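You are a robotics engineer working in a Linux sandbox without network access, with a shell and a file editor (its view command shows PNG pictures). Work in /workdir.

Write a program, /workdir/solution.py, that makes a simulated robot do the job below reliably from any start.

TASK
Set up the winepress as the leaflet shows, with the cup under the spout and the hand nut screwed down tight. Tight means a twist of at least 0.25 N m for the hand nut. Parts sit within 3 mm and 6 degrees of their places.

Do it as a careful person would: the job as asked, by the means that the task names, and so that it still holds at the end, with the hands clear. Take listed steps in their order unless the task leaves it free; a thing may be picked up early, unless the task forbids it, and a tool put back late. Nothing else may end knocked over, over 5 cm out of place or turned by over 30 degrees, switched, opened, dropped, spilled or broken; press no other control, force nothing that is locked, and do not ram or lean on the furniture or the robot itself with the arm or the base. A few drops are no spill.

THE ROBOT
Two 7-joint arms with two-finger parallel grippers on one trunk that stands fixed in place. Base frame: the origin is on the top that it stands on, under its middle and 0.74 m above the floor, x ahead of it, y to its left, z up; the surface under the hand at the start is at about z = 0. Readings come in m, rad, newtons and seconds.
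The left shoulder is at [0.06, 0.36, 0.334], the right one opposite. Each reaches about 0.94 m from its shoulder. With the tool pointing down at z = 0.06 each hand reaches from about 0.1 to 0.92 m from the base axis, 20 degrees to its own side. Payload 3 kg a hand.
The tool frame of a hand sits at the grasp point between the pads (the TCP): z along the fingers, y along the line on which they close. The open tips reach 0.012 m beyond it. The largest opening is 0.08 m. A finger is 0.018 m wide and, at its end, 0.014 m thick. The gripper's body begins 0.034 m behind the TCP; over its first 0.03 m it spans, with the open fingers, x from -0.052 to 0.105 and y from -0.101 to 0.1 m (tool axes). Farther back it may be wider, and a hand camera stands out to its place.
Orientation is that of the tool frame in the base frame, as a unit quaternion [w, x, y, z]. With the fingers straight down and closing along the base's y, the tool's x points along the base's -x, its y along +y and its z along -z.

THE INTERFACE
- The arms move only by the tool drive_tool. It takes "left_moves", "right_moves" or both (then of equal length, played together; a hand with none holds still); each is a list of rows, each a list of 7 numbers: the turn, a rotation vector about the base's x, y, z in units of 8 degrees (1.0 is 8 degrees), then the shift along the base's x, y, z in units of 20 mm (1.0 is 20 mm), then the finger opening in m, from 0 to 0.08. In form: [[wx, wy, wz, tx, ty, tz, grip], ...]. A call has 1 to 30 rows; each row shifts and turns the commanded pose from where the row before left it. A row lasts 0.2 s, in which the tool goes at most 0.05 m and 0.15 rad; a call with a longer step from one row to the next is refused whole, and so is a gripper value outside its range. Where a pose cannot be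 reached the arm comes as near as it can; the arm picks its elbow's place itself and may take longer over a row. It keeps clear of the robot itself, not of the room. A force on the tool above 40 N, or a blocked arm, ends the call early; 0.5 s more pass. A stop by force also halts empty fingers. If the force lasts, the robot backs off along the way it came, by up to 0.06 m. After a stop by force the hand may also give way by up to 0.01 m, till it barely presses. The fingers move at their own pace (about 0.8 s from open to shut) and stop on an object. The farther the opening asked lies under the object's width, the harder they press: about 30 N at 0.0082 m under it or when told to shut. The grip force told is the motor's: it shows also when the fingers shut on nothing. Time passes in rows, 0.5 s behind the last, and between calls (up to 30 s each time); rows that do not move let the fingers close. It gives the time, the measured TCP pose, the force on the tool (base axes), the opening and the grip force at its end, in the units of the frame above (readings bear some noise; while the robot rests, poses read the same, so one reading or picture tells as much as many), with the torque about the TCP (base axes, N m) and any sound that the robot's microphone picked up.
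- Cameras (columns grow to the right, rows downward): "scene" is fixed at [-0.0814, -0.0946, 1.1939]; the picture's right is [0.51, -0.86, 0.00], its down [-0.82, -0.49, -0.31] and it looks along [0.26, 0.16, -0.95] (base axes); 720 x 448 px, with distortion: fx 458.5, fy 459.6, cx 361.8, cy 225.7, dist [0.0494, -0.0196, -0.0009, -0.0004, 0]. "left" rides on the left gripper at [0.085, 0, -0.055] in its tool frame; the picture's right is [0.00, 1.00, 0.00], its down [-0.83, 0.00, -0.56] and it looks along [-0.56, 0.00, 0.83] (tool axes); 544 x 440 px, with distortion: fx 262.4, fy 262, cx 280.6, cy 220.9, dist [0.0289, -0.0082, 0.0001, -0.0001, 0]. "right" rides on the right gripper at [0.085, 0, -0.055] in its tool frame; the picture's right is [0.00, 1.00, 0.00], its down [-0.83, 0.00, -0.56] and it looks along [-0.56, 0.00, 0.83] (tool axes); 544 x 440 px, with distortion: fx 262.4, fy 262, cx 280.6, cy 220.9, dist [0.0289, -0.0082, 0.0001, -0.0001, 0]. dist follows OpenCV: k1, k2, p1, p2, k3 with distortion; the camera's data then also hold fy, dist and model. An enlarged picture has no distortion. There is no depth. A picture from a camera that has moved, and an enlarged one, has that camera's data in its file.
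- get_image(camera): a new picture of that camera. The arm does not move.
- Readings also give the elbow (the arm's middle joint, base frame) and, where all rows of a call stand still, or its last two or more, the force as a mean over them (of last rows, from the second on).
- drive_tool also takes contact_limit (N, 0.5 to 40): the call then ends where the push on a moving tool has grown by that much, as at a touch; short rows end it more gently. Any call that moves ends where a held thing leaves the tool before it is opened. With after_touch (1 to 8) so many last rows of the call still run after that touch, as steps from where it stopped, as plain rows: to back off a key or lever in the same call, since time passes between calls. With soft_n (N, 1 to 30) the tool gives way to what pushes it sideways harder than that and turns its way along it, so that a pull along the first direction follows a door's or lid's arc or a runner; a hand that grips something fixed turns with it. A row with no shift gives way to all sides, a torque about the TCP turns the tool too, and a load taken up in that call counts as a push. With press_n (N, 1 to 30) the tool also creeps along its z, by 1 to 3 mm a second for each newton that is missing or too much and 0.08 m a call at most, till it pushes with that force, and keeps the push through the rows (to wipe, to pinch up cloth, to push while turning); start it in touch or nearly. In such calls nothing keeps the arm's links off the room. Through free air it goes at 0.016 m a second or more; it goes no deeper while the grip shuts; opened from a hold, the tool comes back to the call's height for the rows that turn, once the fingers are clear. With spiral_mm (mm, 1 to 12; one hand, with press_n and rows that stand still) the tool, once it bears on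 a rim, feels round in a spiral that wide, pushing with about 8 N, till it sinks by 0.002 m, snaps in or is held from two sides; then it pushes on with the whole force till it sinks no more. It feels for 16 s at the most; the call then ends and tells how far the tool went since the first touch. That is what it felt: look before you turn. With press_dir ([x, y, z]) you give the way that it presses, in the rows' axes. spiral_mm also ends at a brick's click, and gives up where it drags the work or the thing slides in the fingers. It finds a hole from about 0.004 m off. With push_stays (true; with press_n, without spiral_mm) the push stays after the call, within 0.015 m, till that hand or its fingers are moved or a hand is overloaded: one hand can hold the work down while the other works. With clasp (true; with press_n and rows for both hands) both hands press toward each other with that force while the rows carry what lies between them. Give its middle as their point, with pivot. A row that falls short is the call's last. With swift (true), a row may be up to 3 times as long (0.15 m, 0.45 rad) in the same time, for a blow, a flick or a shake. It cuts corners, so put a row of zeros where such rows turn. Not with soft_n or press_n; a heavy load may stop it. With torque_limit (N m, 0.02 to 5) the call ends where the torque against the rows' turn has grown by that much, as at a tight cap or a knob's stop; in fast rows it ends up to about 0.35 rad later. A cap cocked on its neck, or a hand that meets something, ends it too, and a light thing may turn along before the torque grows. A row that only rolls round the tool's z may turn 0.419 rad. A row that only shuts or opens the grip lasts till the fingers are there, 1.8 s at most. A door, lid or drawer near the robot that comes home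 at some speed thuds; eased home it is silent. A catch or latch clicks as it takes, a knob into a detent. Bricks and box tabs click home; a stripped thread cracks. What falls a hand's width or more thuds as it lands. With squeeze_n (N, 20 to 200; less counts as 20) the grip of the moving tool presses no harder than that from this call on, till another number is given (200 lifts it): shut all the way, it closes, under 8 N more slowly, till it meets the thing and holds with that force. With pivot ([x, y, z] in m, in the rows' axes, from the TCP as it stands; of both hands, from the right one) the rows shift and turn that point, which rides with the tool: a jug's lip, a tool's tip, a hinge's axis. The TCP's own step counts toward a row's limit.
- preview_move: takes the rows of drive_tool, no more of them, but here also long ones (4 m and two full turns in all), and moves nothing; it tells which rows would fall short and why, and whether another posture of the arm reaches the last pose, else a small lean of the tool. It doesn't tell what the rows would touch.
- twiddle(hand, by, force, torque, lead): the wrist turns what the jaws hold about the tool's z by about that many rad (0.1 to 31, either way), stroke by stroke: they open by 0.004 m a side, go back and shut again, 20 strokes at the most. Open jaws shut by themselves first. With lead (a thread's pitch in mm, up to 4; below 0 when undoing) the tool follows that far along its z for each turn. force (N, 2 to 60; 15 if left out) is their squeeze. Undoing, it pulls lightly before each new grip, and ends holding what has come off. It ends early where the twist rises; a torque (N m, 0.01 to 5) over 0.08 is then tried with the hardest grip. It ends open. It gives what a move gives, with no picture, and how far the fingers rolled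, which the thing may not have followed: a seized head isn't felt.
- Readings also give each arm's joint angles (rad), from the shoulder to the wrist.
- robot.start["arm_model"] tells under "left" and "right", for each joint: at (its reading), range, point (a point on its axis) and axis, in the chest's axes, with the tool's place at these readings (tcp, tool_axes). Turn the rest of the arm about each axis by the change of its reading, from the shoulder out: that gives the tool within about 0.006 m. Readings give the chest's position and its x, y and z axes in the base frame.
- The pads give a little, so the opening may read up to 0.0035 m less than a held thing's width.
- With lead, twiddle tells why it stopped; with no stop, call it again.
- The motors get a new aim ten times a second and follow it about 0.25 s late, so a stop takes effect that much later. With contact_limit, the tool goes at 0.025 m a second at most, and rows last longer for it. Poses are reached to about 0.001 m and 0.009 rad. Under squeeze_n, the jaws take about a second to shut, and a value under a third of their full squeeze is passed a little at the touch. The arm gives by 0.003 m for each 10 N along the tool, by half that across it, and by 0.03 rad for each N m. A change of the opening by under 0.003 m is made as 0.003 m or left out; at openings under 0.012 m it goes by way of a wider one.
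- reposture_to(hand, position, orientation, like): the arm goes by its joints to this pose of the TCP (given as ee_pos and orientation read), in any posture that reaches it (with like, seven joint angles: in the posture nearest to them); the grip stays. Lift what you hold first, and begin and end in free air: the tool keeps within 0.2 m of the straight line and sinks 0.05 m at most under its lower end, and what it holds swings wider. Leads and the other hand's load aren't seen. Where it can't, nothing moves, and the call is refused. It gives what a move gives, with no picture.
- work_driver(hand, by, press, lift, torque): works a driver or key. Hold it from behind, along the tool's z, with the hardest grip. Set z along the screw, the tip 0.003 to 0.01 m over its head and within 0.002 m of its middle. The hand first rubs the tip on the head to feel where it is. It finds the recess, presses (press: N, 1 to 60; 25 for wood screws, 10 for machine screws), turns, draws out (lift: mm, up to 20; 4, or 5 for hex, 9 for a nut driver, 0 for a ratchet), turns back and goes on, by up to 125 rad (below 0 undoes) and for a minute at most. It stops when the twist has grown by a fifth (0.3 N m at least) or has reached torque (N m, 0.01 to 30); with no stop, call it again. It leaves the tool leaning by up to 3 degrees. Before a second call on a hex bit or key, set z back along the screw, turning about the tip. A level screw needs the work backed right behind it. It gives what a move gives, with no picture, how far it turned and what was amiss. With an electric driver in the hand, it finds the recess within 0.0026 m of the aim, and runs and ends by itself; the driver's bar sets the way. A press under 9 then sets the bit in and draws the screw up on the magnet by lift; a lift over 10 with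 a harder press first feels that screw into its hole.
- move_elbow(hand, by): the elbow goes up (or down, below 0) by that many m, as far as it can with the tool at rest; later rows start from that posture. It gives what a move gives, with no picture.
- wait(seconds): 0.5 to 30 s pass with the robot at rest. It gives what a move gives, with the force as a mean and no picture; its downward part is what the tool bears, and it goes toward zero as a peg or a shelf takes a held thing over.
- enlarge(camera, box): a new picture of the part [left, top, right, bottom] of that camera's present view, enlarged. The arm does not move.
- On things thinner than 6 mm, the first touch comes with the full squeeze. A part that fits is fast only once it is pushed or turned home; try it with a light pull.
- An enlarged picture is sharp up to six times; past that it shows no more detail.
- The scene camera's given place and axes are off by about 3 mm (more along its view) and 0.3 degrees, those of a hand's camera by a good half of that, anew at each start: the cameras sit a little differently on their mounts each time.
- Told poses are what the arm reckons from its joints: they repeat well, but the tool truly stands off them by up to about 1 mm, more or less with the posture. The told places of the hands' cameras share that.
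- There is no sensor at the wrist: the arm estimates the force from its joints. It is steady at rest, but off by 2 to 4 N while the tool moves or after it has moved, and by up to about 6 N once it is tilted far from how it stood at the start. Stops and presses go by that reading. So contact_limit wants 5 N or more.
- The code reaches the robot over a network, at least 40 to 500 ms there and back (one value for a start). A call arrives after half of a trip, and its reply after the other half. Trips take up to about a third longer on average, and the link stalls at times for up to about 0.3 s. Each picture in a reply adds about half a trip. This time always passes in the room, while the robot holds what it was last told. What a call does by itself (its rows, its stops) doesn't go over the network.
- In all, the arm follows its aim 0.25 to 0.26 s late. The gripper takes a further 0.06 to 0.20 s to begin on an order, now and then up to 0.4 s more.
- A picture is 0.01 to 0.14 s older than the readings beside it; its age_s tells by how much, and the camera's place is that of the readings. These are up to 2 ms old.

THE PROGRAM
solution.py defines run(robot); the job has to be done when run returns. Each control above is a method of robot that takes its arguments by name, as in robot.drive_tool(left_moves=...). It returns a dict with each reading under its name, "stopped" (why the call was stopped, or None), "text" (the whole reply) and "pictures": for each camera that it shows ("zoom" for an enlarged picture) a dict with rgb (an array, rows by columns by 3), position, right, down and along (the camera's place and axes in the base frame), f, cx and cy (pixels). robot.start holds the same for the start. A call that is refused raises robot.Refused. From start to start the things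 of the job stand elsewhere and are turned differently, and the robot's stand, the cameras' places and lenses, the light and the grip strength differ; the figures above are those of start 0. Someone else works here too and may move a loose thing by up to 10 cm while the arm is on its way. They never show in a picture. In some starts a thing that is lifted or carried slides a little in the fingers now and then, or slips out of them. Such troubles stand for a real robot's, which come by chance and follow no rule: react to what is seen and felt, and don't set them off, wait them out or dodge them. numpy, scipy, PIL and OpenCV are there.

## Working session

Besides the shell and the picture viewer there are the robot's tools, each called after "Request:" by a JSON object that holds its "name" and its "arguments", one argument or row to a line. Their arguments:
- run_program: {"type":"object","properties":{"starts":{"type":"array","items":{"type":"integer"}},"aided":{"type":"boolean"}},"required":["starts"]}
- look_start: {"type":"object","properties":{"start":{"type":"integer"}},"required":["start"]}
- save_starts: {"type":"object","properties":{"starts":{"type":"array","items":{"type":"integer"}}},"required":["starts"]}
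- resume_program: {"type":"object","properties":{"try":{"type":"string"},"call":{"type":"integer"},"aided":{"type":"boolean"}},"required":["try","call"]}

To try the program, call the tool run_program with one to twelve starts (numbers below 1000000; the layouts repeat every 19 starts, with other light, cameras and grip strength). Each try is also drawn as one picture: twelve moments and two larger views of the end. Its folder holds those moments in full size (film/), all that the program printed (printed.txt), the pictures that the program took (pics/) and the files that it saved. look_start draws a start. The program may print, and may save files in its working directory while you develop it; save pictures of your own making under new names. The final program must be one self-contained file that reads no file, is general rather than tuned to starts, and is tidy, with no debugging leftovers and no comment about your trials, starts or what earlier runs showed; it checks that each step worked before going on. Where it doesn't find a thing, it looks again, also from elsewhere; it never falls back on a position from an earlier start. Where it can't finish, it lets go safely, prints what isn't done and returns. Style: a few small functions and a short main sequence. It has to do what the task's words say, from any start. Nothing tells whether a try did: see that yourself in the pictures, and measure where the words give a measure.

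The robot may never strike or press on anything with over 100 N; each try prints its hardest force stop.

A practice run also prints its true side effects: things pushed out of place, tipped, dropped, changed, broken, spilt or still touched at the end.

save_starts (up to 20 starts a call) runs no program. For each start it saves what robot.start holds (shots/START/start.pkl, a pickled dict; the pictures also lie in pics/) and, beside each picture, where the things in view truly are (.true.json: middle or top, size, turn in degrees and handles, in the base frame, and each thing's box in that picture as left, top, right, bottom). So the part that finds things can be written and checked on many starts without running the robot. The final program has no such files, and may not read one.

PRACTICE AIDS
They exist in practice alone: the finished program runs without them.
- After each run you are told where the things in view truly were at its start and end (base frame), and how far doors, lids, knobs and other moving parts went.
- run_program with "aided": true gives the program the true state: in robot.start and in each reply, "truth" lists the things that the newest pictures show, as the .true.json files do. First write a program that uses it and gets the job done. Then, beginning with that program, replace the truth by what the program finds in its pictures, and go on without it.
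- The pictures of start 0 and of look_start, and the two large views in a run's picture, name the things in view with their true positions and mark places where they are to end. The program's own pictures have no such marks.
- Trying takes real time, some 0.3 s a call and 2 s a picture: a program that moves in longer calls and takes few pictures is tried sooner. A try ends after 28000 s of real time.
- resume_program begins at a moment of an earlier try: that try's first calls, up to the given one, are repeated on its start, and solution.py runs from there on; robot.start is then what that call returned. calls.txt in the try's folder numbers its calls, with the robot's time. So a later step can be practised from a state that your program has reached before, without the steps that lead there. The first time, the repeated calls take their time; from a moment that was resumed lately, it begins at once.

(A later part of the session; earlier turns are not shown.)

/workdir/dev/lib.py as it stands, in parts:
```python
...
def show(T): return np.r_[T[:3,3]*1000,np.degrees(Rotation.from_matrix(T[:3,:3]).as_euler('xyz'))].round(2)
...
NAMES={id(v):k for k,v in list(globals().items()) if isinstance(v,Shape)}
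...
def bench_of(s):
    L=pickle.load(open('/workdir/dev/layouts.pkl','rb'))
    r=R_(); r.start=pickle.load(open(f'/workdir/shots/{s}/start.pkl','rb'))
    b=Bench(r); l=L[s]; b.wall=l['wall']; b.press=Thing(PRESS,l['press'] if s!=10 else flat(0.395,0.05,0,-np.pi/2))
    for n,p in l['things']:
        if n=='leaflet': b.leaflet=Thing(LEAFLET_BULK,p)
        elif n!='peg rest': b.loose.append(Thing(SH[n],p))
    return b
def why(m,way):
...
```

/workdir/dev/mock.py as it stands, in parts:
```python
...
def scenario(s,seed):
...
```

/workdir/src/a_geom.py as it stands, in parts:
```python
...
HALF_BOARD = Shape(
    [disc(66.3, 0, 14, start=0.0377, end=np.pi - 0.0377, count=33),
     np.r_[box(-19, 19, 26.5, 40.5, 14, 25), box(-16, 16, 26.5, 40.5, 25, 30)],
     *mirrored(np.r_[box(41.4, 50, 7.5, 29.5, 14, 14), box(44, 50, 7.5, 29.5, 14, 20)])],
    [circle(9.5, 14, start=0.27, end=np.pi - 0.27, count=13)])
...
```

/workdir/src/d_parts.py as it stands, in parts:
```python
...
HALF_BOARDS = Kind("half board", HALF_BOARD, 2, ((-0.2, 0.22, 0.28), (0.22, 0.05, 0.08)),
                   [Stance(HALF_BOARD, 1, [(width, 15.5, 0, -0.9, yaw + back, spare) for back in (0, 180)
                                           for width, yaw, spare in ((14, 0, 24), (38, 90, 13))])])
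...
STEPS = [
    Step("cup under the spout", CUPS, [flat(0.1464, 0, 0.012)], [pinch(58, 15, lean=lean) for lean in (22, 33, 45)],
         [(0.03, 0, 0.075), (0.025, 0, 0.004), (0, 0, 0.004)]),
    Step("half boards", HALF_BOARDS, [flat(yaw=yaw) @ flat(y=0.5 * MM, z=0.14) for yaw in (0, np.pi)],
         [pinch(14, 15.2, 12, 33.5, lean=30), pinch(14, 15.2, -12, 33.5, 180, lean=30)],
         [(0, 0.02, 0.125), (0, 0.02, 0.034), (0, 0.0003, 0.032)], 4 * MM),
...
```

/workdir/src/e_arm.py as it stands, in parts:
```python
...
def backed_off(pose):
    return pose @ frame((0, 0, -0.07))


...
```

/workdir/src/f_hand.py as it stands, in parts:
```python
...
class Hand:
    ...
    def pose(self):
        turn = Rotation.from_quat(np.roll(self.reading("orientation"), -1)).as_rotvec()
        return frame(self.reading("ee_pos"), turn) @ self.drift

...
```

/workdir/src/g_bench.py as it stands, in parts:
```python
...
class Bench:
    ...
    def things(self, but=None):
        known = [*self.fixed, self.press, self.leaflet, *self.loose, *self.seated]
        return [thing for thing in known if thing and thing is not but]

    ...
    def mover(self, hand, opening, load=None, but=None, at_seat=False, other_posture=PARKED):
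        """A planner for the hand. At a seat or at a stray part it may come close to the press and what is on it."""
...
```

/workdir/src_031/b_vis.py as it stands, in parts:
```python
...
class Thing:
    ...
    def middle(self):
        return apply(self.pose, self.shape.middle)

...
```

```bash
cd /workdir && cat src/h_look.py src/i_work.py
```

```text
# ---------------------------------------------------------------- looking around

SPOTS = [(0.36, 0.28), (0.36, -0.28), (0.15, 0), (0.58, -0.05), (0.55, -0.45), (0.2, -0.5), (0.58, 0.3), (0.25, 0.55)]
ON_BASE_BOARD = [(0.15, 0.06), (0.15, -0.06)]
ON_STACK = [(0.025, 0.025), (-0.025, -0.025), (0.025, -0.025), (-0.025, 0.025)]
FREE = [4 * MM] * 3 + [1 * DEG] * 3


def tour(bench, spots):
    """Takes a camera over each spot in turn, first looking straight down and then aslant; yields its hand."""
    for lean, (x, y) in product((34, 5), spots):
        hand = bench.hands[bool(y < 0)]
        try:
            go(bench, best(ways_to_view(bench, hand, np.array([x, y, 0]), 0.5, [lean])))
        except Trouble:
            continue
        yield hand


def note_fixtures(bench, picture):
    if not bench.press and (press := find_press(picture)).score > 0.58:
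        bench.press = press
    if not bench.leaflet and (leaflet := find_leaflet(picture, bench.wall, bench.things())).score > 0.48:
        bench.leaflet = leaflet
    return bench.press and bench.leaflet


def get_bearings(bench):
    """Finds the wall before anything moves, then parks the arms and finds the press and the leaflet."""
    for swing in (0, 0.3, -0.6, 0.3):
        for hand in bench.hands * bool(swing):
            hand.drive(hand.pose @ flat(yaw=swing))
        pictures = [hand.picture() for hand in bench.hands]
        if (wall := find_wall(pictures)) is not None:
            bench.wall = wall
            break
    else:
        raise Trouble("the wall was not found")
    for hand in bench.hands * 2:
        with suppress(Trouble):
            park(bench, hand)
    views = chain(pictures, (hand.picture() for hand in tour(bench, SPOTS)))
    if not any(note_fixtures(bench, picture) for picture in views):
        raise Trouble("the press or the leaflet was not found")


def sightings_of_press(bench, hand):
    """Pictures of the press from four sides, each with where it seems to stand."""
    views = [view for view in ways_to_view(bench, hand, apply(bench.press.pose, 0.13 * UP), 0.32, (8, 45))
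             if view.comfort > 1.2]
    sightings, taken = [], [best(views).pose]
    while views and len(sightings) < 4:
        view = views.pop(np.argmax([min(np.linalg.norm(turn_between(view.pose, pose)) for pose in taken)
                                    for view in views]))
        with suppress(Trouble):
            go(bench, view)
            picture = hand.picture(bench.press)
            press = fit(picture, refit(picture, bench.press, 0.012), FREE)
            if press.score > 0.55:
                sightings.append((picture, press)), taken.append(view.pose)
    return sightings


def calibrate(bench):
    """Finds how the cameras truly sit on the hands, and with that where the press truly stands."""
    sightings = [sightings_of_press(bench, hand) for hand in bench.hands]
    if sum(map(len, sightings)) < 3:
        raise Trouble("the press could not be seen well")
    spread = np.r_[0.02, 0.02, 0.05, ([2 * MM] * 3 + [0.25 * DEG] * 3) * 2]

    def poses(values):
        x, y, yaw, *mounts = values * spread
        return bench.press.pose @ flat(x, y, 0, yaw), [frame(*mount) for mount in np.reshape(mounts, (2, 2, 3))]

    def misses(values):
        press, mounts = poses(values)
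        return np.r_[values, np.ravel([
            (picture.project(apply(picture.pose @ inverse(picture.pose @ mount) @ press, PRESS.skin))
             - picture.project(apply(seen.pose, PRESS.skin))) / picture.pixels_per_metre(seen.middle) / (2 * MM)
            for mount, each in zip(mounts, sightings) for picture, seen in each])]

    bench.press.pose, mounts = poses(least_squares(misses, np.zeros(15), loss="soft_l1").x)
    for hand, mount in zip(bench.hands, mounts):
        hand.mount = mount


def book(bench, hand, wide, kind, spots, reach):
    """Adds the missing parts that a wide picture shows near the spots, each borne out by an enlarged picture."""
    found = []
    for guesses in filter(None, (candidates(wide, kind, bench.things(), spot, reach) for spot in spots)):
        picture = hand.picture(clearest(guesses))
        part = locate(picture, guesses, 5 * MM, 5 * DEG, bench.things())
        if part.score > 0.76 and picture.has_good_view(part, bench.things(), 0.5):
            found.append(part)
    for part in sorted(found, key=lambda part: -part.score):
        if bench.lacks(kind) and all(other.distance(part.middle) > 2 * MM for other in bench.loose + bench.seated):
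            bench.loose.append(part)


def scan(bench, hand):
    wide = hand.picture()
    for kind in filter(bench.lacks, KINDS.values()):
        book(bench, hand, wide, kind, tinted_spots(wide, kind, bench.things()), 0.012 + 0.3 * kind.shape.radius)


def scan_press(bench, kind, places, levels):
    """Looks for a part round these places on the press, where colours tell little."""
    for lean, place in product((30, 8), places):
        spots = [apply(bench.press.pose, np.r_[place, level]) for level in levels]
        if bench.lacks(kind):
            with suppress(Trouble):
                go(bench, view := clear_view(bench, Thing(kind.shape, flat(*spots[0])), [lean]))
                book(bench, view.hand, view.hand.picture(), kind, spots, 0.065)


def survey(bench, kinds):
    """Looks around, first where a part was last seen, till all parts of these kinds are accounted for."""
    if any(map(bench.lacks, kinds)):
        for hand in tour(bench, [*bench.last_seen, *SPOTS]):
            scan(bench, hand)
            if not any(map(bench.lacks, kinds)):
                break
    for kind in kinds:
        scan_press(bench, kind, ON_BASE_BOARD, [0.012])


# ---------------------------------------------------------------- handling the parts

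HELD = [5 * MM, 5 * MM, 1 * MM, 0.5 * DEG, 0.5 * DEG, 0.7 * DEG]
KNOWN = [1.5 * MM, 1.5 * MM, 1 * MM, 0.15 * DEG, 0.15 * DEG, 0.5 * DEG]
SEATED = [3 * MM, 3 * MM, 1 * MM, 0.7 * DEG, 0.7 * DEG, 5 * DEG]
TWIST = 0.45
PADS = frame(turn=(np.pi / 2, 0, 0))


def reach(hand, goal, slack=3 * MM):
    if (left := hand.feel(goal)) > slack:
        raise Trouble(f"the {hand.name} hand stopped {left / MM:.0f} mm short")


def venture(hand, goal):
    """Goes to a goal in close quarters, and notes the way back."""
    if not hand.can_reach(goal):
        raise Trouble(f"the {hand.name} arm would fall short")
    hand.way_out.insert(0, hand.pose)
    reach(hand, goal)


def withdraw(hand):
    while hand.way_out:
        reach(hand, hand.way_out[0], 0.01)
        del hand.way_out[0]


def look_at_load(bench, hand):
    """Measures how the load sits between the pads, where it may have slid or swung."""
    shape, picture = hand.load.shape, hand.picture(hand.held).relative_to(hand.pose @ PADS)
    others = [Thing(PRESS, inverse(hand.pose @ PADS) @ bench.press.pose)]
    before = inverse(PADS) @ hand.load.pose

    def sought(pose, reach):
        return search(picture, Thing(shape, pose), reach, others=others, grain=max(0.8 * MM, reach / 13))

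    same = clearest(fit(picture, sought(flat(z=aside * MM) @ before, 4 * MM), HELD, others) for aside in (0, -2, 2))
    if same.score < 0.8:
        swung = sorted((sought(flat(yaw=swing * DEG) @ before, 0.02) for swing in range(-30, 31, 3)),
                       key=lambda thing: thing.score)
        swung = clearest(fit(picture, each, HELD[:5] + [3 * DEG], others) for each in swung[-3:])
        same = swung if swung.score > same.score + 0.1 else same
    if same.score < 0.45:
        raise Trouble(f"the {KINDS[shape].name} does not show in the hand")
    hand.load = Thing(shape, PADS @ same.pose, same.score)


def look_at_press(bench, hand):
    """The press's pose as the hand's camera sees it from where it is."""
    picture = hand.picture()
    press = fit(picture, bench.press, KNOWN, bench.seated + ([hand.held] if hand.load else []))
    return (press if press.score > 0.45 else bench.press).pose


def straddle(bench, choice, part):
    """Brings the open fingers round the part, by sight; gives the part as seen, and the way on from there."""
    hand, grasp, kind = choice.hand, choice.grasp, KINDS[part.shape]
    try:
        go(bench, choice)
    finally:
        bench.loose.remove(part)
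        bench.last_seen = [part.middle[:2]]
    seen = locate(hand.picture(part), [Thing(part.shape, choice.pose)], 0.018, 10 * DEG, bench.things())
    if seen.score < 0.55 or seen.pose[:3, 2] @ choice.pose[:3, 2] < 0.8:
        raise Trouble(f"the {kind.name} is no longer where it was")
    if not kind.stance_of(seen.pose).turns:
        seen.pose = seen.pose @ flat(yaw=yaw_of(choice.pose) - yaw_of(seen.pose))
    at = seen.pose @ grasp.pose
    venture(hand, at @ frame((0, 0, -0.045)))
    venture(hand, at)
    return seen, [shifted(at, (pose - choice.way[1])[:3, 3]) for pose in choice.way[2:]]


def pick(bench, choice, part):
    hand, grasp, kind = choice.hand, choice.grasp, KINDS[part.shape]
    seen, lift = straddle(bench, choice, part)
    hand.grip(0, squeeze_n=kind.squeeze)
    if abs(hand.reading("grip_width") - grasp.width) > 4 * MM:
        hand.grip(grasp.gape)
        raise Trouble(f"the fingers did not close on the {kind.name}")
    hand.load, hand.way_out = Thing(part.shape, inverse(grasp.pose)), lift
    withdraw(hand)
    if kind is WASHERS and abs(seen.pose[2, 3] - 8 * MM) < 3 * MM:
        bench.fixed.append(Thing(PEG_REST, flat(*seen.middle[:2])))
    look_at_load(bench, hand)
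    if gap(hold_of(hand).pose, grasp.pose) > 0.01:
        set_down(bench, hand)
        raise Trouble(f"the {kind.name} slid to the finger tips and was put down")


def drag(bench, choice, part):
    """Draws a part out of a tight spot. It may swivel on the way, and so has to be looked for afterward."""
    hand, (_, (goal, _)) = choice.hand, straddle(bench, choice, part)
    hand.grip(0, squeeze_n=20)
    hand.feel(goal)
    hand.grip(choice.grasp.gape)
    hand.way_out = [shifted(hand.pose, LIFT * UP)]
    withdraw(hand)


def lower(hand, pose, slack=3 * MM):
    """Brings the load down on to the pose, and a little farther if nothing bears it there."""
    goal = pose @ inverse(hand.load.pose)
    hand.way_out.insert(0, hand.pose)
    hand.feel(shifted(goal, -2 * MM * UP))
    if (left := (hand.pose - goal)[2, 3]) > slack:
        raise Trouble(f"the {KINDS[hand.load.shape].name} was stopped {left / MM:.0f} mm too high")


def let_go(hand, play):
    hand.grip(hand.reading("grip_width") + play)
    hand.load, hand.way_out = None, [backed_off(hand.pose)]
    withdraw(hand)


def hold_of(hand):
    return Grasp(inverse(hand.load.pose), float(hand.reading("grip_width")), 0.08)


def align(bench, hand, wanted):
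    """Steers the load to a pose told in the press's frame, by sight of both; gives the press's pose as seen."""
    for _ in range(4):
        look_at_load(bench, hand)
        press = look_at_press(bench, hand)
        goal = press @ wanted @ inverse(hand.load.pose)
        if gap(hand.held.pose, press @ wanted) < 0.8 * MM and np.linalg.norm(turn_between(goal, hand.pose)) < DEG:
            break
        reach(hand, goal)
    return press


def place(bench, choice, step, seat):
    hand = choice.hand
    go(bench, choice)
    target = inverse(bench.press.pose) @ choice.pose
    stops = [shifted(target, seat[:3, :3] @ offset) for offset in step.way]
    for stop in stops[1:]:
        look_at_load(bench, hand)
        venture(hand, bench.press.pose @ stop @ inverse(hand.load.pose))
    lower(hand, align(bench, hand, stops[-1]) @ target)
    let_go(hand, step.play)
    check_seat(bench, hand, Thing(step.kind.shape, target))


def check_seat(bench, hand, wanted, least_score=0.45, slack=2.5 * MM):
    """Books the part as seated if it shows at the wanted pose on the press, or as loose if it shows near it."""
    wanted = Thing(wanted.shape, look_at_press(bench, hand) @ wanted.pose)
    picture, others = hand.picture(wanted), bench.things()
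    part = fit(picture, search(picture, wanted, 3 * MM, others=others, grain=0.8 * MM), SEATED, others)
    if part.score < 0.8 and (aside := locate(picture, [wanted], 0.012, 10 * DEG, others)).score > part.score + 0.1:
        part = aside
    off, turn = np.linalg.norm(part.middle - wanted.middle), np.linalg.norm(turn_between(part.pose, wanted.pose))
    if part.score < least_score:
        raise Trouble(f"the {KINDS[part.shape].name} does not show on its seat")
    if off > slack or turn > 4.5 * DEG:
        bench.loose.append(part)
        raise Trouble(f"the {KINDS[part.shape].name} is {off / MM:.1f} mm and {turn / DEG:.0f} degrees off its seat")
    bench.seated.append(part)


def is_filled(bench, step, seat):
    """Takes a camera to a free view of the seat, and looks whether a part sits right on it.

    Such a view may be oblique, and is then less exact than the one from which a part is placed.
    """
    try:
        go(bench, view := clear_view(bench, Thing(step.kind.shape, bench.press.pose @ seat), (8, 30)))
        check_seat(bench, view.hand, Thing(step.kind.shape, seat), 0.6, 3.5 * MM)
    except Trouble:
        return False
    return True


def inspect(bench):
    """Looks at the blocks and boards from the top down, as far as a whole layer; what lies over a fault is loose."""
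    for step in STEPS[3:0:-1]:
        for seat in step.seats:
            for part in bench.parts_at(step, seat, bench.seated):
                bench.seated.remove(part)
                if not is_filled(bench, step, seat):
                    over = [other for other in bench.seated if lowest(other) > seat[2, 3] + 5 * MM]
                    bench.loose, bench.seated = bench.loose + over, [each for each in bench.seated if each not in over]
        if not bench.open_seats(step):
            break
    bench.in_doubt = False


def find_missing(bench, steps):
    """Looks for the missing parts of these steps: around the press, on their seats, and elsewhere on the stack."""
    kinds = {step.kind for step in steps}
    survey(bench, kinds)
    for step in steps:
        for seat in bench.open_seats(step):
            if bench.lacks(step.kind):
                is_filled(bench, step, seat)
    for kind in kinds:
        scan_press(bench, kind, ON_STACK, [0.178, 0.154, 0.2])


def free_poses(bench, shape, rest):
    """Poses like the given one on open table, well away from everything."""
    spots = np.array([(x, y, 0.01) for x in np.arange(0.24, 0.66, 0.05) for y in np.arange(-0.4, 0.41, 0.05)])
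    things = [Thing(WALL, bench.wall), *bench.things()]
    spots = spots[np.min([thing.distance(spots) for thing in things], axis=0) > shape.radius + 0.035]
    return [flat(x, y, 0, yaw * DEG) @ rest for x, y, _ in spots[::len(spots) // 24 + 1] for yaw in range(0, 360, 30)]


def set_down(bench, hand, stance=None, holds=()):
    """Puts the load on the table in that stance, if possible where one of the holds (a hand and its grasp) can take it.

    A load that has swung too far to be levelled is put down with one edge first.
    """
    kind, hold, up = KINDS[hand.load.shape], hold_of(hand), hand.held.pose[2, :3]
    hold.gape, stance = hold.width + 0.012, stance or kind.stance_of(hand.held.pose)
    for share in (0, 0.5, 1):
        turn = Rotation.align_vectors(UP, share * up + (1 - share) * stance.pose[2, :3])[0].as_rotvec()
        poses = free_poses(bench, kind.shape, resting(kind.shape, turn) if share else stance.pose)
        if ways := list(filter(None, ways_to_take(bench, hand, hold, poses))):
            break
    else:
        raise Trouble(f"no room to put the {kind.name} down")
    later = [[way.comfort for way in ways_to_take(bench, *each, [way.pose for way in ways])] for each in holds]
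    for way, comfort in zip(ways, np.max(later + [[-2] * len(ways)], axis=0)):
        way.comfort += comfort - 2 * gap(way.way[-1], hand.pose)
    choice = best(ways)
    choice.posture = hand.arm.solve(choice.posture[None], choice.way[-1][None], 8)[0][0]
    go(bench, choice)
    with suppress(Trouble):
        look_at_load(bench, hand)
    hand.feel(shifted(choice.pose @ inverse(hand.load.pose), 0.02 * UP))
    lower(hand, shifted(choice.pose, 1.5 * MM * UP), 0.025)
    bench.loose.append(Thing(kind.shape, choice.pose))
    let_go(hand, 0.012)


def shift_part(bench, parts, holds):
    """Tips a toppled part toward upright; or moves a part to where it can be tipped, or taken with one of the holds."""
    options = []
    for part in parts:
        stances, stance = KINDS[part.shape].stances, KINDS[part.shape].stance_of(part.pose)
        for grasps, goal, gain in ((stance.tips, stances[stances.index(stance) - 1], 1), (stance.grasps, stance, 0)):
            choice = best(way_to_take(bench, hand, grasp, part) for hand, grasp in product(bench.hands, grasps))
            options.append((choice.comfort + gain, choice, part, goal))
    _, choice, part, goal = max(options, key=lambda option: option[0])
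    if not choice:
        drags = [(way_to_drag(bench, part), part) for part in parts]
        return drag(bench, *max(drags, key=lambda option: option[0].comfort))
    pick(bench, choice, part)
    set_down(bench, choice.hand, goal, list(product(bench.hands, goal.tips)) or holds)


def take_off(bench, part):
    """Takes a stray part off the press; one that is close to its seat goes back the way it came in."""
    ways = [way_to_seat(bench, hand, grasp, step, seat, misplaced=part)
            for step in STEPS for seat in step.seats if bench.parts_at(step, seat, [part])
            for hand, grasp in product(bench.hands, step.grasps)]
    grasps, bench.in_doubt = KINDS[part.shape].stance_of(part.pose).grasps, True
    pick(bench, best(ways) or best(way_to_take(bench, *hold, part) for hold in product(bench.hands, grasps)), part)


def fetch(bench, step):
    """Picks up the handiest part; or moves an awkward one so that it can be taken well."""
    kind, seats = step.kind, bench.open_seats(step)
    parts = [part for part in bench.loose if part.shape is kind.shape]
    if not parts:
        raise Stuck(f"no {kind.name} was found")
    upright = [part for part in parts if kind.stance_of(part.pose) is kind.stances[0]]
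    options, holds = [], []
    for hand, grasp in product(bench.hands, step.grasps):
        if seating := best(way_to_seat(bench, hand, grasp, step, seat, parts[0]) for seat in seats):
            holds.append((hand, grasp))
            options += [(seating.comfort, way_to_take(bench, hand, grasp, part), part) for part in upright]
    if not holds:
        raise Trouble("the seat is out of reach")
    if options := [option for option in options if option[1].comfort > -0.2]:
        return pick(bench, *max(options, key=lambda option: option[0] + option[1].comfort)[1:])
    shift_part(bench, parts, holds)


def deliver(bench, hand, step):
    """Seats the hand's load; puts it down if it is held too awkwardly for that."""
    ways = [(way_to_seat(bench, hand, hold_of(hand), step, seat), seat) for seat in bench.open_seats(step)]
    choice, seat = max(ways, key=lambda way: way[0].comfort)
    if choice.comfort < -0.5:
        return set_down(bench, hand)
    place(bench, choice, step, seat)


def recover(bench):
    """Backs the hands out of whatever they were doing; frees one that is not sure of its load."""
    for hand in bench.hands:
        bench.in_doubt |= gap(hand.pose, bench.press.pose @ flat(z=0.25)) < 0.2
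        if hand.lost_at is not None:
            bench.last_seen, hand.lost_at, hand.attempt = [hand.lost_at], None, None
        if hand.attempt is not None:
            hand.failures.append(hand.attempt)
        with suppress(Trouble):
            withdraw(hand)
        hand.attempt, hand.way_out = None, []
        if hand.load:
            try:
                look_at_load(bench, hand)
            except Trouble:
                with suppress(Trouble):
                    set_down(bench, hand)


def persist(bench, name, action, patience):
    """Repeats the action, recovering from so many troubles, till it tells that it is done."""
    for hand in bench.hands:
        hand.attempt, hand.failures = None, []
    rounds = troubles = 0
    while rounds < 4 * patience and troubles < patience:
        rounds += 1
        try:
            if action():
                return
        except Trouble as trouble:
            print(f"{name}: {trouble}")
            recover(bench)
            troubles += 1
    raise Stuck(f"{name}: too many tries")


def advance(bench, steps):
    """Does the next thing that these steps need, going back where the stack is disturbed; tells if all are done."""
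    hand = next((hand for hand in bench.hands if hand.load), None)
    if not hand and not bench.strays():
        find_missing(bench, steps)
    step = next(filter(bench.open_seats, steps), None)
    if hand and bench.in_doubt:
        set_down(bench, hand)
    elif hand:
        deliver(bench, hand, step)
    elif bench.strays():
        take_off(bench, max(bench.strays(), key=lambda part: part.middle[2]))
    elif bench.in_doubt:
        inspect(bench)
    elif step:
        fetch(bench, step)
    return not bench.in_doubt and not any(map(bench.open_seats, steps))


def do_step(bench, step):
    persist(bench, step.name, lambda: advance(bench, STEPS[:STEPS.index(step) + 1]), 12)


def check_cup(bench):
    """Makes sure that the cup is still under the spout before anything is pressed."""
    bench.seated = [part for part in bench.seated if part.shape is not CUP]
    if not is_filled(bench, STEPS[0], STEPS[0].seats[0]):
        persist(bench, STEPS[0].name, lambda: advance(bench, STEPS), 12)


def tighten(bench):
    """Screws the hand nut down till the twist is reached, and checks that it has come down on the washer."""
    nut, grasp = next(part for part in bench.seated if part.shape is NUT), NUTS.stances[0].grasps[0]
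    poses = NUTS.same_poses(flat(*nut.pose[:3, 3], yaw_of(nut.pose)))
    approaches = [[backed_off(at), at] for at in poses @ grasp.pose]
    ways = [way for hand in bench.hands
            for way in choices(hand, bench.mover(hand, grasp.gape, at_seat=True), approaches, poses, grasp)]
    for way in filter(None, ways):
        way.comfort -= 0.3 * abs(way.posture[6] - EASY[6])
    choice = best(ways)
    hand = choice.hand
    go(bench, choice)
    seen = fit(hand.picture(nut), Thing(NUT, choice.pose), SEATED, bench.things(but=nut))
    venture(hand, flat(*seen.pose[:3, 3], yaw_of(seen.pose)) @ grasp.pose)
    for _ in range(6):
        if stopped := hand.call("twiddle", hand=hand.name, by=31, force=15, torque=TWIST, lead=2):
            break
    hand.opening, hand.way_out = 0.08, [backed_off(hand.pose)]
    withdraw(hand)
    down = look_at_press(bench, hand) @ NUT_DOWN
    picture, others = hand.picture(nut), bench.things(but=nut)
    seen = clearest(fit(picture, search(picture, Thing(NUT, shifted(down, high * MM * UP)), 2 * MM,
                                        np.arange(0, 60, 4) * DEG, others), SEATED, others) for high in range(0, 13, 3))
    nut.pose = seen.pose
    if seen.score < 0.5 or gap(seen.pose, down) > 2.5 * MM:
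        raise Trouble("the nut has not come down on the washer")
    if "rose to the torque" not in (stopped or ""):
        raise Trouble("the twist was not reached")
    return True


def stand_down(bench):
    """Puts down whatever is still held, and takes the hands clear."""
    for hand in bench.hands:
        if hand.load:
            try:
                set_down(bench, hand)
            except Trouble:
                with suppress(Trouble):
                    hand.feel(shifted(hand.pose, -hand.pose[2, 3] * UP))
                    let_go(hand, 0.012)
    for hand in bench.hands * 2 * (bench.wall is not None):
        with suppress(Trouble):
            park(bench, hand)


def run(robot):
    bench = Bench(robot)
    try:
        get_bearings(bench)
        calibrate(bench)
        survey(bench, KINDS.values())
        for step in STEPS:
            do_step(bench, step)
        check_cup(bench)
        persist(bench, "tightening", lambda: tighten(bench), 4)
    except (Trouble, Stuck) as reason:
        print("Not done:", *(f"{step.name}," for step in filter(bench.open_seats, STEPS)), f"tightening ({reason})")
    stand_down(bench)
```

```bash
cd /workdir && cat dev/t63.py; cat dev/lib.py; cat mk.sh; cat dev/mock.py
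```

```text
import sys; sys.argv=sys.argv[:1]
exec(open('/workdir/dev/mock.py').read())
b=scenario(12,0); part=min((p for p in b.loose if p.shape is HALF_BOARD),key=lambda p:p.middle[0]); print(show(part.pose),part.middle)
print('near',[(NAMES[id(o.shape)],round(o.distance(apply(part.pose,part.shape.skin)).min()*1000)) for o in b.things(but=part) if o.distance(apply(part.pose,part.shape.skin)).min()<0.08])
lifts=lifts_for(b,part); print('lifts',[(l[0]*1000).round().tolist() for l in lifts])
for h in b.hands:
    for i,g in enumerate(HALF_BOARDS.stances[0].grasps+STEPS[1].grasps):
        at=part.pose@g.pose; m=b.mover(h,g.gape,but=part)
        c=way_to_take(b,h,g,part)
        down=m.rate([[backed_off(at),at]])[0][0]
        if np.isfinite(down): print(h.name,i,show(at).round(),'down %.2f all %.2f'%(down,c.comfort),why(m,[backed_off(at),at,*(shifted(at,o) for o in (lifts or [[LIFT*UP]])[0])]))
import pickle,sys,glob,time
for f in sorted(glob.glob('/workdir/src/[a-z]_*.py')): exec(compile(open(f).read(),f,'exec'))
np.set_printoptions(precision=4,suppress=True,linewidth=200)
def load(n): return pickle.load(open('/workdir/runs/'+n+'.pkl','rb'))
def pic(d,w=None):
    bl=[]
    if 'tool' in d:
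        T=np.eye(4);T[:3,3],T[:3,:3]=d['tool']; bl=fingers(T,w if w is not None else d.get('grip',0.08))
    if d.get('dist') is not None:
        K=np.array([[d['f'],0,d['cx']],[0,d['fy'],d['cy']],[0,0,1]]);K2=K.copy();K2[1,1]=d['f']
        d={**d,'rgb':cv2.undistort(d['rgb'],K,np.array(d['dist'],float),None,K2)}
    return Picture(d,camera_pose(d),bl)
def draw(p,things,scale=1.5,others=(),label=None):
    im=cv2.resize(p.rgb.astype(np.uint8),None,fx=scale,fy=scale,interpolation=cv2.INTER_CUBIC)
    for t in things:
        sl=p.slopes(t)
        l,n=p.edges_of(t,[o for o in list(others)+list(things) if o is not t])
        if not len(l): continue
        px=p.project(apply(t.pose,l)); m,c=nearest_edges(sl,px,n,1.5)
        for (u,v),a,b in zip((px+0.5)*scale-0.5,m,c):
            cv2.circle(im,(int(u*16),int(v*16)),14,(0,255,0) if abs(a)<1.5 and b>0.25 else (0,200,255),-1,cv2.LINE_AA,4)
    if label: cv2.putText(im,label,(5,18),0,0.55,(255,255,255),2); cv2.putText(im,label,(5,18),0,0.55,(0,0,0),1)
    return im
def sheet(ims,cols,out='/workdir/my/m.png'):
    h=max(i.shape[0] for i in ims);w=max(i.shape[1] for i in ims)
    ims=[np.pad(i,((0,h-i.shape[0]),(0,w-i.shape[1]),(0,0))) for i in ims]
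    while len(ims)%cols: ims.append(ims[0]*0)
    cv2.imwrite(out,np.vstack([np.hstack(ims[i:i+cols]) for i in range(0,len(ims),cols)])[...,::-1])
def show(T): return np.r_[T[:3,3]*1000,np.degrees(Rotation.from_matrix(T[:3,:3]).as_euler('xyz'))].round(2)
SH={'half board':HALF_BOARD,'notched block':BLOCK,'pressure plate':PLATE,'thick washer':WASHER,'hand nut':NUT,'enamel cup':CUP,'peg rest':PEG_REST,'leaflet':LEAFLET}
def tpose(t):
    T=flat(t['centre'][0],t['centre'][1],t['foot_top_z'][0],t['yaw']*DEG)
    return T@frame((0,-0.0345,0)) if t['name']=='half board' else T
def tthings(tr):
    tr=tr['things'] if isinstance(tr,dict) else tr
    return [(t['name'],Thing(SH[t['name']],tpose(t))) for t in tr if t['name'] in SH]
import json
def truth0(s):
    T={}
    for c in ('scene','left','right'):
        for t in json.load(open(f'/workdir/shots/{s}/pics/000_{c}.true.json'))['things']: T[(t['name'],tuple(t['centre']))]=t
    return list(T.values())
NAMES={id(v):k for k,v in list(globals().items()) if isinstance(v,Shape)}
class R_: pass
def bench_of(s):
    L=pickle.load(open('/workdir/dev/layouts.pkl','rb'))
    r=R_(); r.start=pickle.load(open(f'/workdir/shots/{s}/start.pkl','rb'))
    b=Bench(r); l=L[s]; b.wall=l['wall']; b.press=Thing(PRESS,l['press'] if s!=10 else flat(0.395,0.05,0,-np.pi/2))
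    for n,p in l['things']:
        if n=='leaflet': b.leaflet=Thing(LEAFLET_BULK,p)
        elif n!='peg rest': b.loose.append(Thing(SH[n],p))
    return b
def why(m,way):
    out=[]
    for sw in (0,0.9,-0.9):
        q,miss=m.arm.postures_for(np.array(way[:1]),sw)
        if miss[0]>MM: out.append('noIK'); continue
        tr=[q[0]];worst=0
        for a,b in zip(way,way[1:]):
            n=int(gap(a,b)/0.04)+1
            for k in range(1,n+1):
                g=b.copy();g[:3,3]=(a+k/n*(b-a))[:3,3]
                q,miss=m.arm.solve(q,g[None],3);tr.append(q[0]);worst=max(worst,miss[0])
        tr=np.array(tr); sl=np.minimum(tr-m.arm.limits[0],m.arm.limits[1]-tr).min(0)
        c,r=m.arm.spheres(tr,m.opening,m.load)
        rooms=[((t.distance(c)-r-be),NAMES[id(t.shape)]) for t,be in m.obstacles]
        d,w=cKDTree(m.other_arm[0][0]).query(c,3); rooms.append(((d-m.other_arm[1][w]).min(-1)-r-0.04,'other')); rooms.append((c[...,2]-r+5*MM,'floor'))
        ro,n=min(rooms,key=lambda x:x[0].min())
        out.append(f'miss{worst*1000:.0f} q{sl.argmin()+1}:{sl.min():.2f} {n}:{ro.min()*1000:.0f}@{ro.min(0).argmin()}')
    return ' | '.join(out)
from PIL import Image
def th(x): return Thing(globals()[x[0]],x[1],x[2])
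def fits(run):
    F=pickle.load(open(f'/workdir/runs/{run}/fits.pkl','rb'))
    for f in F: f['run']=run
    return F
def zoom_of(run,n):
    n+=sum('REFUSED' in l and 'slipped' in l and int(l.split()[0])<n for l in open(f'/workdir/runs/{run}/log.txt'))
    calls=[int(l.split()[0]) for l in open(f'/workdir/runs/{run}/calls.txt') if 'enlarge' in l]
    n=sorted(int(f.split('/')[-1].split('_')[0]) for f in glob.glob(f'/workdir/runs/{run}/pics/*_zoom.png'))[calls.index(n)]
    d=json.load(open(f'/workdir/runs/{run}/pics/{n:03d}_zoom.json')); d['rgb']=np.array(Image.open(f'/workdir/runs/{run}/pics/{n:03d}_zoom.png').convert('RGB')); return d
def fpic(f):
    return Picture(zoom_of(f['run'],f['n']),f['pose'],[th(b) for b in f['blockers']])
def fdraw(f,scale=1.0,thing=None):
    p=fpic(f); t=thing or th(f['result'])
    return draw(p,[t],scale,[th(o) for o in f['others']],f"{f['run'][4:]} {f['n']} {f['who']} {t.score:.2f}")
#!/bin/sh
cd /workdir; cat src/[a-z]_*.py > solution.py
[ "$1" = final ] || cat dev/hook.py >> solution.py
python -m pyflakes solution.py 2>/dev/null | head; python -c "import ast;ast.parse(open('/workdir/solution.py').read())"; wc -l solution.py
exec(open('/workdir/dev/lib.py').read())
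import io,contextlib
LOG=[]; VERB=False
def _set(h,q):
    T=h.arm.forward(q[None])[0][0]
    h.readings.update({f'{h.name}_joint angles':q,f'{h.name}_ee_pos':T[:3,3],f'{h.name}_orientation':np.roll(Rotation.from_matrix(T[:3,:3]).as_quat(),1),'stopped':None})
def _call(self,control,**a):
    self.calls=getattr(self,'calls',0)+1
    if control=='reposture_to':
        q=np.array(a['like']); self.travelled=getattr(self,'travelled',0)+gap(self.pose,self.arm.forward(q[None])[0][0]); _set(self,q)
    elif control=='drive_tool':
        q=self.posture; T=self.pose
        for r in a[self.name+'_moves']:
            T=T.copy(); T[:3,:3]=Rotation.from_rotvec(np.array(r[:3])*8*DEG).as_matrix()@T[:3,:3]; T[:3,3]+=np.array(r[3:6])*0.02
            q=self.arm.solve(q[None],T[None],3)[0][0]
        _set(self,q); self.readings[self.name+'_grip_width']=r[6] or self.expected
    elif control=='preview_move': self.readings['text']=''
    elif control=='twiddle': return 'rose to the torque'
Hand.call=_call
Hand.picture=lambda self,thing=None: None
def locate(p,parts,*a): return Thing(parts[0].shape,parts[0].pose,1.0)
def look_at_load(b,h): pass
def look_at_press(b,h): return b.press.pose
def check_seat(b,h,w,*l): b.seated.append(Thing(w.shape,b.press.pose@w.pose))
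def find_missing(b,k): pass
_straddle=straddle
def straddle(b,c,part):
    try: return _straddle(b,c,part)
    except Trouble:
        b.loose.append(part); raise
_pick,_set_down,_place=pick,set_down,place
def pick(b,c,part):
    if c: c.hand.expected=c.grasp.width
    LOG.append(f'{KINDS[part.shape].name[:2]}{c.hand.name[0].upper() if c else "?"}{c.comfort:.1f}'); return _pick(b,c,part)
def set_down(b,h,*a):
    LOG.append('down'); return _set_down(b,h,*a)
_drag=drag
def drag(b,c,part):
    if c: c.hand.expected=c.grasp.width
    LOG.append(f'drag{c.hand.name[0].upper() if c else "?"}{c.comfort:.1f}'); _drag(b,c,part)
    b.loose.append(Thing(part.shape,shifted(part.pose,(c.way[2]-c.way[1])[:3,3]*(1,1,0))))
def place(b,c,*a):
    LOG.append(f'>{c.comfort:.1f}'); return _place(b,c,*a)
def free(b,t):
    o=[Thing(WALL,b.wall),Thing(LEAFLET_BULK,b.leaflet.pose),Thing(PRESS_BULK,b.press.pose),*b.fixed,*b.loose]
    pts=apply(t.pose,t.shape.edges[::4,0])
    return min(x.distance(pts).min() for x in o)>0.012
def scenario(s,seed):
    b=bench_of(s); rng=np.random.default_rng(abs(seed)*100+s)
    for h in b.hands: _set(h,PARKED.copy())
    if not b.leaflet: b.leaflet=Thing(LEAFLET_BULK,b.wall@flat(-0.14,b.press.pose[1,3]+0.33,0,-np.pi/2))
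    for k in KINDS.values():
        while b.lacks(k):
            t=Thing(k.shape,flat(rng.uniform(0.15,0.6),rng.uniform(-0.5,0.5),0,rng.uniform(0,7)))
            if free(b,t): b.loose.append(t)
    if seed>=100:
        for p in [p for p in b.loose if p.shape is BLOCK]:
            b.loose.remove(p)
            for _ in range(100):
                t=Thing(BLOCK,flat(*(p.middle[:2]+rng.normal(size=2)*0.015),0,yaw_of(p.pose)+rng.normal()*0.25)@BLOCKS.stances[2].pose)
                if free(b,t): break
            else: t=p
            b.loose.append(t)
    elif seed>0:
        for p in [b.loose[i] for i in rng.permutation(len(b.loose))[:3]]:
            if p.shape is WASHER: continue
            b.loose.remove(p); k=KINDS[p.shape]
            for _ in range(100):
                a=rng.uniform(0,7); st=k.stances[-1] if p.shape is BLOCK and rng.random()<0.7 else k.stances[rng.integers(len(k.stances))] if TOPPLE else k.stances[0]
                t=Thing(p.shape,flat(*(p.middle[:2]+rng.uniform(0.03,0.1)*np.array([np.cos(a),np.sin(a)])),0,yaw_of(p.pose)+rng.normal()*0.6)@st.pose)
                if free(b,t): break
            else: t=p
            b.loose.append(t)
    return b
TOPPLE=False
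def play(s,seed):
    b=scenario(s,seed); LOG.clear(); t0=time.process_time(); out=io.StringIO(); res='ok'
    with contextlib.redirect_stdout(out):
        try:
            for step in (STEPS[2:4] if seed>=100 else STEPS[:1] if seed<0 else STEPS): do_step(b,step)
        except Stuck as e: res='FAIL %s %s'%(e,[(show(p.pose)[[0,1,3,4,5]].round().tolist()) for p in b.loose if p.shape is step.kind.shape])
    from collections import Counter
    msgs=Counter(out.getvalue().split('\n')[:-1])
    print(s,seed,res,dict(msgs) or '','downs',LOG.count('down'),'calls',sum(getattr(h,'calls',0) for h in b.hands),'t%.0f'%(time.process_time()-t0),' '.join(LOG[:60]) if VERB else '',flush=True)
    return b
if __name__=='__main__' and len(sys.argv)>2:
    VERB='v' in sys.argv; TOPPLE='t' in sys.argv
    for seed in eval(sys.argv[2]):
        for s in eval(sys.argv[1]): play(s,seed)
```

```bash
cd /workdir && export OMP_NUM_THREADS=1 OPENBLAS_NUM_THREADS=1 && python dev/t63.py; python - <<'E'
exec(open('/workdir/dev/lib.py').read())
b=bench_of(12)
for t in b.things(): print(NAMES[id(t.shape)],show(t.pose))
print(b.hands[0].arm.points, b.hands[0].arm.side, b.hands[1].arm.side, b.hands[0].arm.limits)
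E
```

```text
[185.2  307.24   0.     0.     0.   173.  ] [0.181  0.2731 0.015 ]
near [('ARM_BASE', -9), ('PRESS', 33)]
lifts [[52.0, 30.0, 5.0], [20.0, -35.0, 5.0], [35.0, -20.0, 5.0], [50.0, -0.0, 5.0]]
left 17 [181. 270.  30. 180. -45.  83.] down 0.13 all -inf miss19 q4:0.00 PRESS_BULK:-12@17 | miss38 q4:0.00 PRESS_BULK:-14@17 | miss1 q4:0.00 PRESS_BULK:-12@17
POLE [0. 0. 0. 0. 0. 0.]
ARM_BASE [ 59.9 360.1   0.    0.    0.    0. ]
ARM_BASE [  59.9 -359.9    0.     0.     0.     0. ]
PRESS [387.06 155.01  -0.    -0.    -0.   -90.44]
LEAFLET_BULK [673. 406.   0.   0.   0. -94.]
HALF_BOARD [185.2  307.24   0.     0.     0.   173.  ]
BLOCK [182.  97.   0.   0.   0.  92.]
BLOCK [ 239.  -13.    0.    0.    0. -106.]
HALF_BOARD [324.69 451.39   0.     0.     0.   -84.  ]
BLOCK [ 420. -269.    0.    0.    0.   91.]
BLOCK [ 403. -122.    0.    0.    0. -131.]
PLATE [486. 583.   0.   0.   0. 136.]
WASHER [ 457.  395.    8.    0.    0. -102.]
CUP [ 186. -142.    0.    0.    0.    0.]
[[ 0.0599  0.3601  0.334 ]
 [ 0.0599  0.3601  0.334 ]
 [-0.0339  0.3436  0.6353]
 [ 0.0429  0.3607  0.6602]
 [ 0.4262  0.4441  0.6422]
 [ 0.4262  0.4441  0.6422]
 [ 0.5123  0.4626  0.5352]] -1.0 1.0 [[-2.8623 -1.7279 -2.8623  0.1047 -2.8623 -0.576  -3.6477]
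 [ 2.8623  1.7279  2.8623  3.0369  2.8623  3.1241  2.0769]]
```

Request:
{"name": "look_start", "arguments": {
  "start": 12
}}

```text
t: 0.0
left_ee_pos: [0.5123, 0.4626, 0.435]
left_orientation: [0.0, 0.0, 1.0, 0.0]
left_contact_force: [0.0, 0.0, 0.0]
left_ft_torque: [0.0, 0.0, 0.0]
left_grip_width: 0.08
left_finger_force: 0.0
left_joint angles: [-0.175, -0.305, -0.044, 2.135, -0.014, 1.314, -0.211]
left_elbow: [0.0431, 0.3609, 0.66]
right_ee_pos: [0.6447, -0.1312, 0.396]
right_orientation: [0.0, 0.0, 1.0, 0.0]
right_contact_force: [0.0, 0.0, 0.0]
right_ft_torque: [0.0, 0.0, 0.0]
right_grip_width: 0.08
right_finger_force: 0.2
right_joint angles: [0.3, 0.215, 0.08, 1.625, -0.017, 1.302, 0.384]
right_elbow: [0.199, -0.3101, 0.6249]
chest position: [-0.0001, 0.0001, 0.334]
chest axes: [[1.0, 0.0, 0.0], [0.0, 1.0, 0.0], [0.0, 0.0, 1.0]]
pictures: runs/037_start12/pics/000_scene.png, runs/037_start12/pics/000_right.png, runs/037_start12/pics/000_left.png
```

View /workdir/runs/037_start12/pics/000_scene.png

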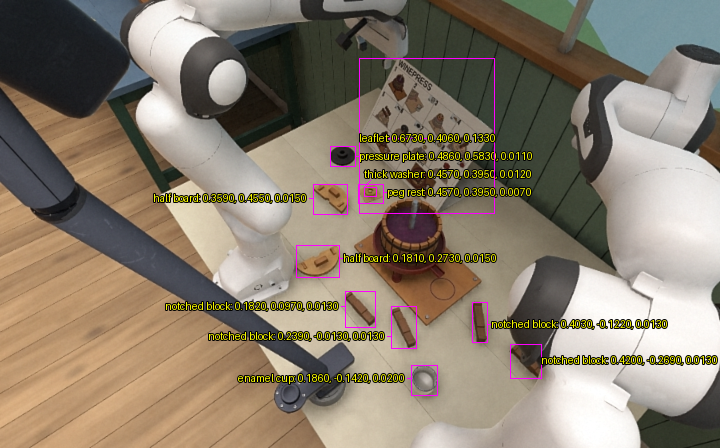

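```bash
cd /workdir && export OMP_NUM_THREADS=1 OPENBLAS_NUM_THREADS=1 && cat > dev/t64.py <<'E'
import sys; sys.argv=sys.argv[:1]
exec(open('/workdir/dev/mock.py').read())
b=scenario(12,0); part=min((p for p in b.loose if p.shape is HALF_BOARD),key=lambda p:p.middle[0])
h=b.hands[1]
for i,g in enumerate(HALF_BOARDS.stances[0].grasps+STEPS[1].grasps):
    at=part.pose@g.pose; m=b.mover(h,g.gape,but=part)
    print(i,show(at).round(),why(m,[backed_off(at),at]))
E
python dev/t64.py; grep -n "ARM_BASE =" -A3 src_031/a_geom.py; ls runs | tail -30
```

```text
0 [181. 274.  28. 180.   0.  -7.] miss0 q2:0.98 SHOULDER:-37@44 | miss0 q2:0.81 SHOULDER:-6@44 | miss0 q1:0.81 SHOULDER:-80@44
1 [181. 274.  28. 180.   0.  83.] miss0 q7:0.44 SHOULDER:-37@44 | miss0 q2:0.81 ARM_BASE:-30@0 | miss0 q7:0.33 SHOULDER:-46@44
2 [181. 274.  28. 180.   0. 173.] miss0 q7:0.57 SHOULDER:-37@44 | miss0 q7:0.33 ARM_BASE:-31@20 | miss0 q1:0.81 SHOULDER:-80@44
3 [ 181.  274.   28. -180.    0.  -97.] miss0 q2:0.98 SHOULDER:-37@44 | miss0 q2:0.81 ARM_BASE:-28@16 | miss0 q1:0.81 SHOULDER:-80@44
4 [179. 274.  30. 180. -22.  -7.] miss0 q2:0.96 SHOULDER:-72@35 | miss0 q2:0.84 SHOULDER:-72@35 | miss0 q1:0.62 SHOULDER:-72@35
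5 [181. 272.  30. 180. -22.  83.] miss0 q7:0.40 ARM_BASE:-12@0 | miss0 q6:0.71 ARM_BASE:-12@0 | miss0 q7:0.40 ARM_BASE:-12@0
6 [ 183.  274.   30. -180.  -22.  173.] miss0 q2:0.95 SHOULDER:-29@44 | miss0 q7:0.51 PRESS_BULK:-5@45 | miss0 q2:0.82 SHOULDER:-45@43
7 [ 181.  276.   30. -180.  -22.  -97.] miss0 q2:0.79 SHOULDER:-79@44 | miss0 q2:0.63 SHOULDER:-54@44 | miss0 q2:0.63 SHOULDER:-101@43
8 [180. 274.  29. 180. -10.  -7.] miss0 q2:0.98 SHOULDER:-42@35 | miss0 q2:0.83 SHOULDER:-42@35 | miss0 q1:0.72 SHOULDER:-66@44
9 [181. 273.  29. 180. -10.  83.] miss0 q7:0.41 ARM_BASE:-21@0 | miss0 q2:0.88 ARM_BASE:-21@0 | miss0 q7:0.36 ARM_BASE:-21@0
10 [ 182.  274.   29. -180.  -10.  173.] miss0 q7:0.81 SHOULDER:-55@44 | miss0 q7:0.36 ARM_BASE:-19@20 | miss0 q2:0.82 SHOULDER:-73@44
11 [ 181.  275.   29. -180.  -10.  -97.] miss0 q2:0.91 SHOULDER:-85@44 | miss0 q2:0.74 SHOULDER:-55@44 | miss0 q2:0.74 SHOULDER:-104@44
12 [178. 274.  30. 180. -33.  -7.] miss0 q2:0.93 ARM_BASE:-68@25 | miss0 q2:0.82 ARM_BASE:-68@25 | miss0 q1:0.54 ARM_BASE:-68@25
13 [181. 271.  30. 180. -33.  83.] miss0 q6:0.26 ARM_BASE:-5@0 | miss0 q6:0.55 PRESS_BULK:-16@45 | noIK
14 [184. 274.  30. 180. -33. 173.] miss0 q2:0.91 PRESS_BULK:-6@23 | miss0 q2:0.66 PRESS_BULK:-14@45 | miss0 q2:0.79 SHOULDER:-14@42
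15 [ 181.  277.   30. -180.  -33.  -97.] noIK | noIK | noIK
16 [178. 274.  30. 180. -45.  -7.] miss0 q2:0.88 ARM_BASE:-62@25 | miss0 q2:0.78 SHOULDER:-66@45 | miss0 q1:0.47 ARM_BASE:-62@25
17 [181. 270.  30. 180. -45.  83.] noIK | miss0 q5:0.30 PRESS_BULK:-8@44 | noIK
18 [ 185.  274.   30. -180.  -45.  173.] miss0 q2:0.84 PRESS_BULK:-28@23 | miss0 q2:0.57 PRESS_BULK:-29@45 | miss0 q2:0.74 PRESS_BULK:-28@23
19 [ 182.  278.   30. -180.  -45.  -97.] noIK | noIK | noIK
20 [177. 275.  29. 180. -60.  -7.] miss0 q2:0.78 ARM_BASE:-76@25 | miss0 q2:0.70 ARM_BASE:-76@25 | miss0 q1:0.43 ARM_BASE:-76@25
21 [181. 270.  29. 180. -60.  83.] noIK | noIK | noIK
22 [185. 273.  29. 180. -60. 173.] miss0 q2:0.73 PRESS_BULK:-45@23 | miss0 q2:0.44 PRESS_BULK:-54@45 | miss0 q2:0.65 PRESS_BULK:-45@23
23 [182. 278.  29. 180. -60. -97.] noIK | noIK | noIK
24 [182. 274.  29. 180.  12.  -7.] miss0 q2:0.97 SHOULDER:-56@44 | miss0 q2:0.78 SHOULDER:-13@44 | miss0 q2:0.82 SHOULDER:-64@44
25 [181. 275.  29. 180.  12.  83.] miss0 q7:0.45 SHOULDER:-84@44 | miss0 q2:0.73 SHOULDER:-55@44 | miss0 q7:0.32 SHOULDER:-92@44
26 [180. 274.  29. 180.  12. 173.] miss0 q7:0.38 SHOULDER:-52@35 | miss0 q7:0.28 SHOULDER:-52@35 | miss0 q1:0.70 SHOULDER:-63@44
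27 [ 181.  273.   29. -180.   12.  -97.] miss0 q6:0.83 ARM_BASE:-18@16 | miss0 q2:0.89 ARM_BASE:-18@16 | miss0 q1:0.81 SHOULDER:-50@44
28 [183. 274.  30. 180.  25.  -7.] miss0 q2:0.94 SHOULDER:-17@44 | miss0 q2:0.71 PRESS_BULK:-7@45 | miss0 q2:0.81 SHOULDER:-32@43
29 [181. 276.  30. 180.  25.  83.] miss0 q7:0.46 SHOULDER:-77@44 | miss0 q2:0.60 SHOULDER:-55@44 | miss0 q7:0.31 SHOULDER:-91@43
30 [ 179.  274.   30. -180.   25.  173.] miss0 q7:0.35 SHOULDER:-66@35 | miss0 q7:0.20 SHOULDER:-66@35 | miss0 q7:0.54 POLE:-73@39
31 [ 181.  272.   30. -180.   25.  -97.] miss0 q6:0.48 ARM_BASE:-9@16 | miss0 q6:0.62 ARM_BASE:-9@16 | miss0 q6:0.70 SHOULDER:-45@44
32 [167. 276.  30. 180. -30.  -7.] miss0 q2:0.94 ARM_BASE:-70@25 | miss0 q2:0.82 ARM_BASE:-70@25 | miss0 q1:0.54 ARM_BASE:-70@25
33 [ 196.  272.   30. -180.  -30.  173.] miss0 q2:0.91 PRESS_BULK:-3@35 | miss0 q7:0.66 PRESS_BULK:-11@45 | miss0 q2:0.79 SHOULDER:-15@42
194:ARM_BASE = Shape([np.r_[disc(80, 0, 60, count=13), circle(60, 140, count=13), box(-110, 65, -108, 108, 0, 30)],
195-                  disc(60, 140, 390, count=13), box(-50, 50, -125, 125, 275, 385)], step=1)
196-POLE = Shape([disc(48, 0, 70, count=13), box(-125, 68, -25, 25, 65, 120),
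197-              np.r_[circle(19, 100, x=-5, count=9), circle(19, 1100, x=-205, count=9)]], step=1)
031_start128
031_start129
031_start130
031_start131
031_start132
031_start133
031_start134
031_start135
032_start126
032_start127
032_start128
033_start126
034_start136
034_start137
034_start138
034_start139
034_start140
034_start141
034_start142
034_start143
035_start0
035_start1
035_start2
035_start3
035_start4
035_start5
035_start6
035_start7
036_start3
037_start12
```

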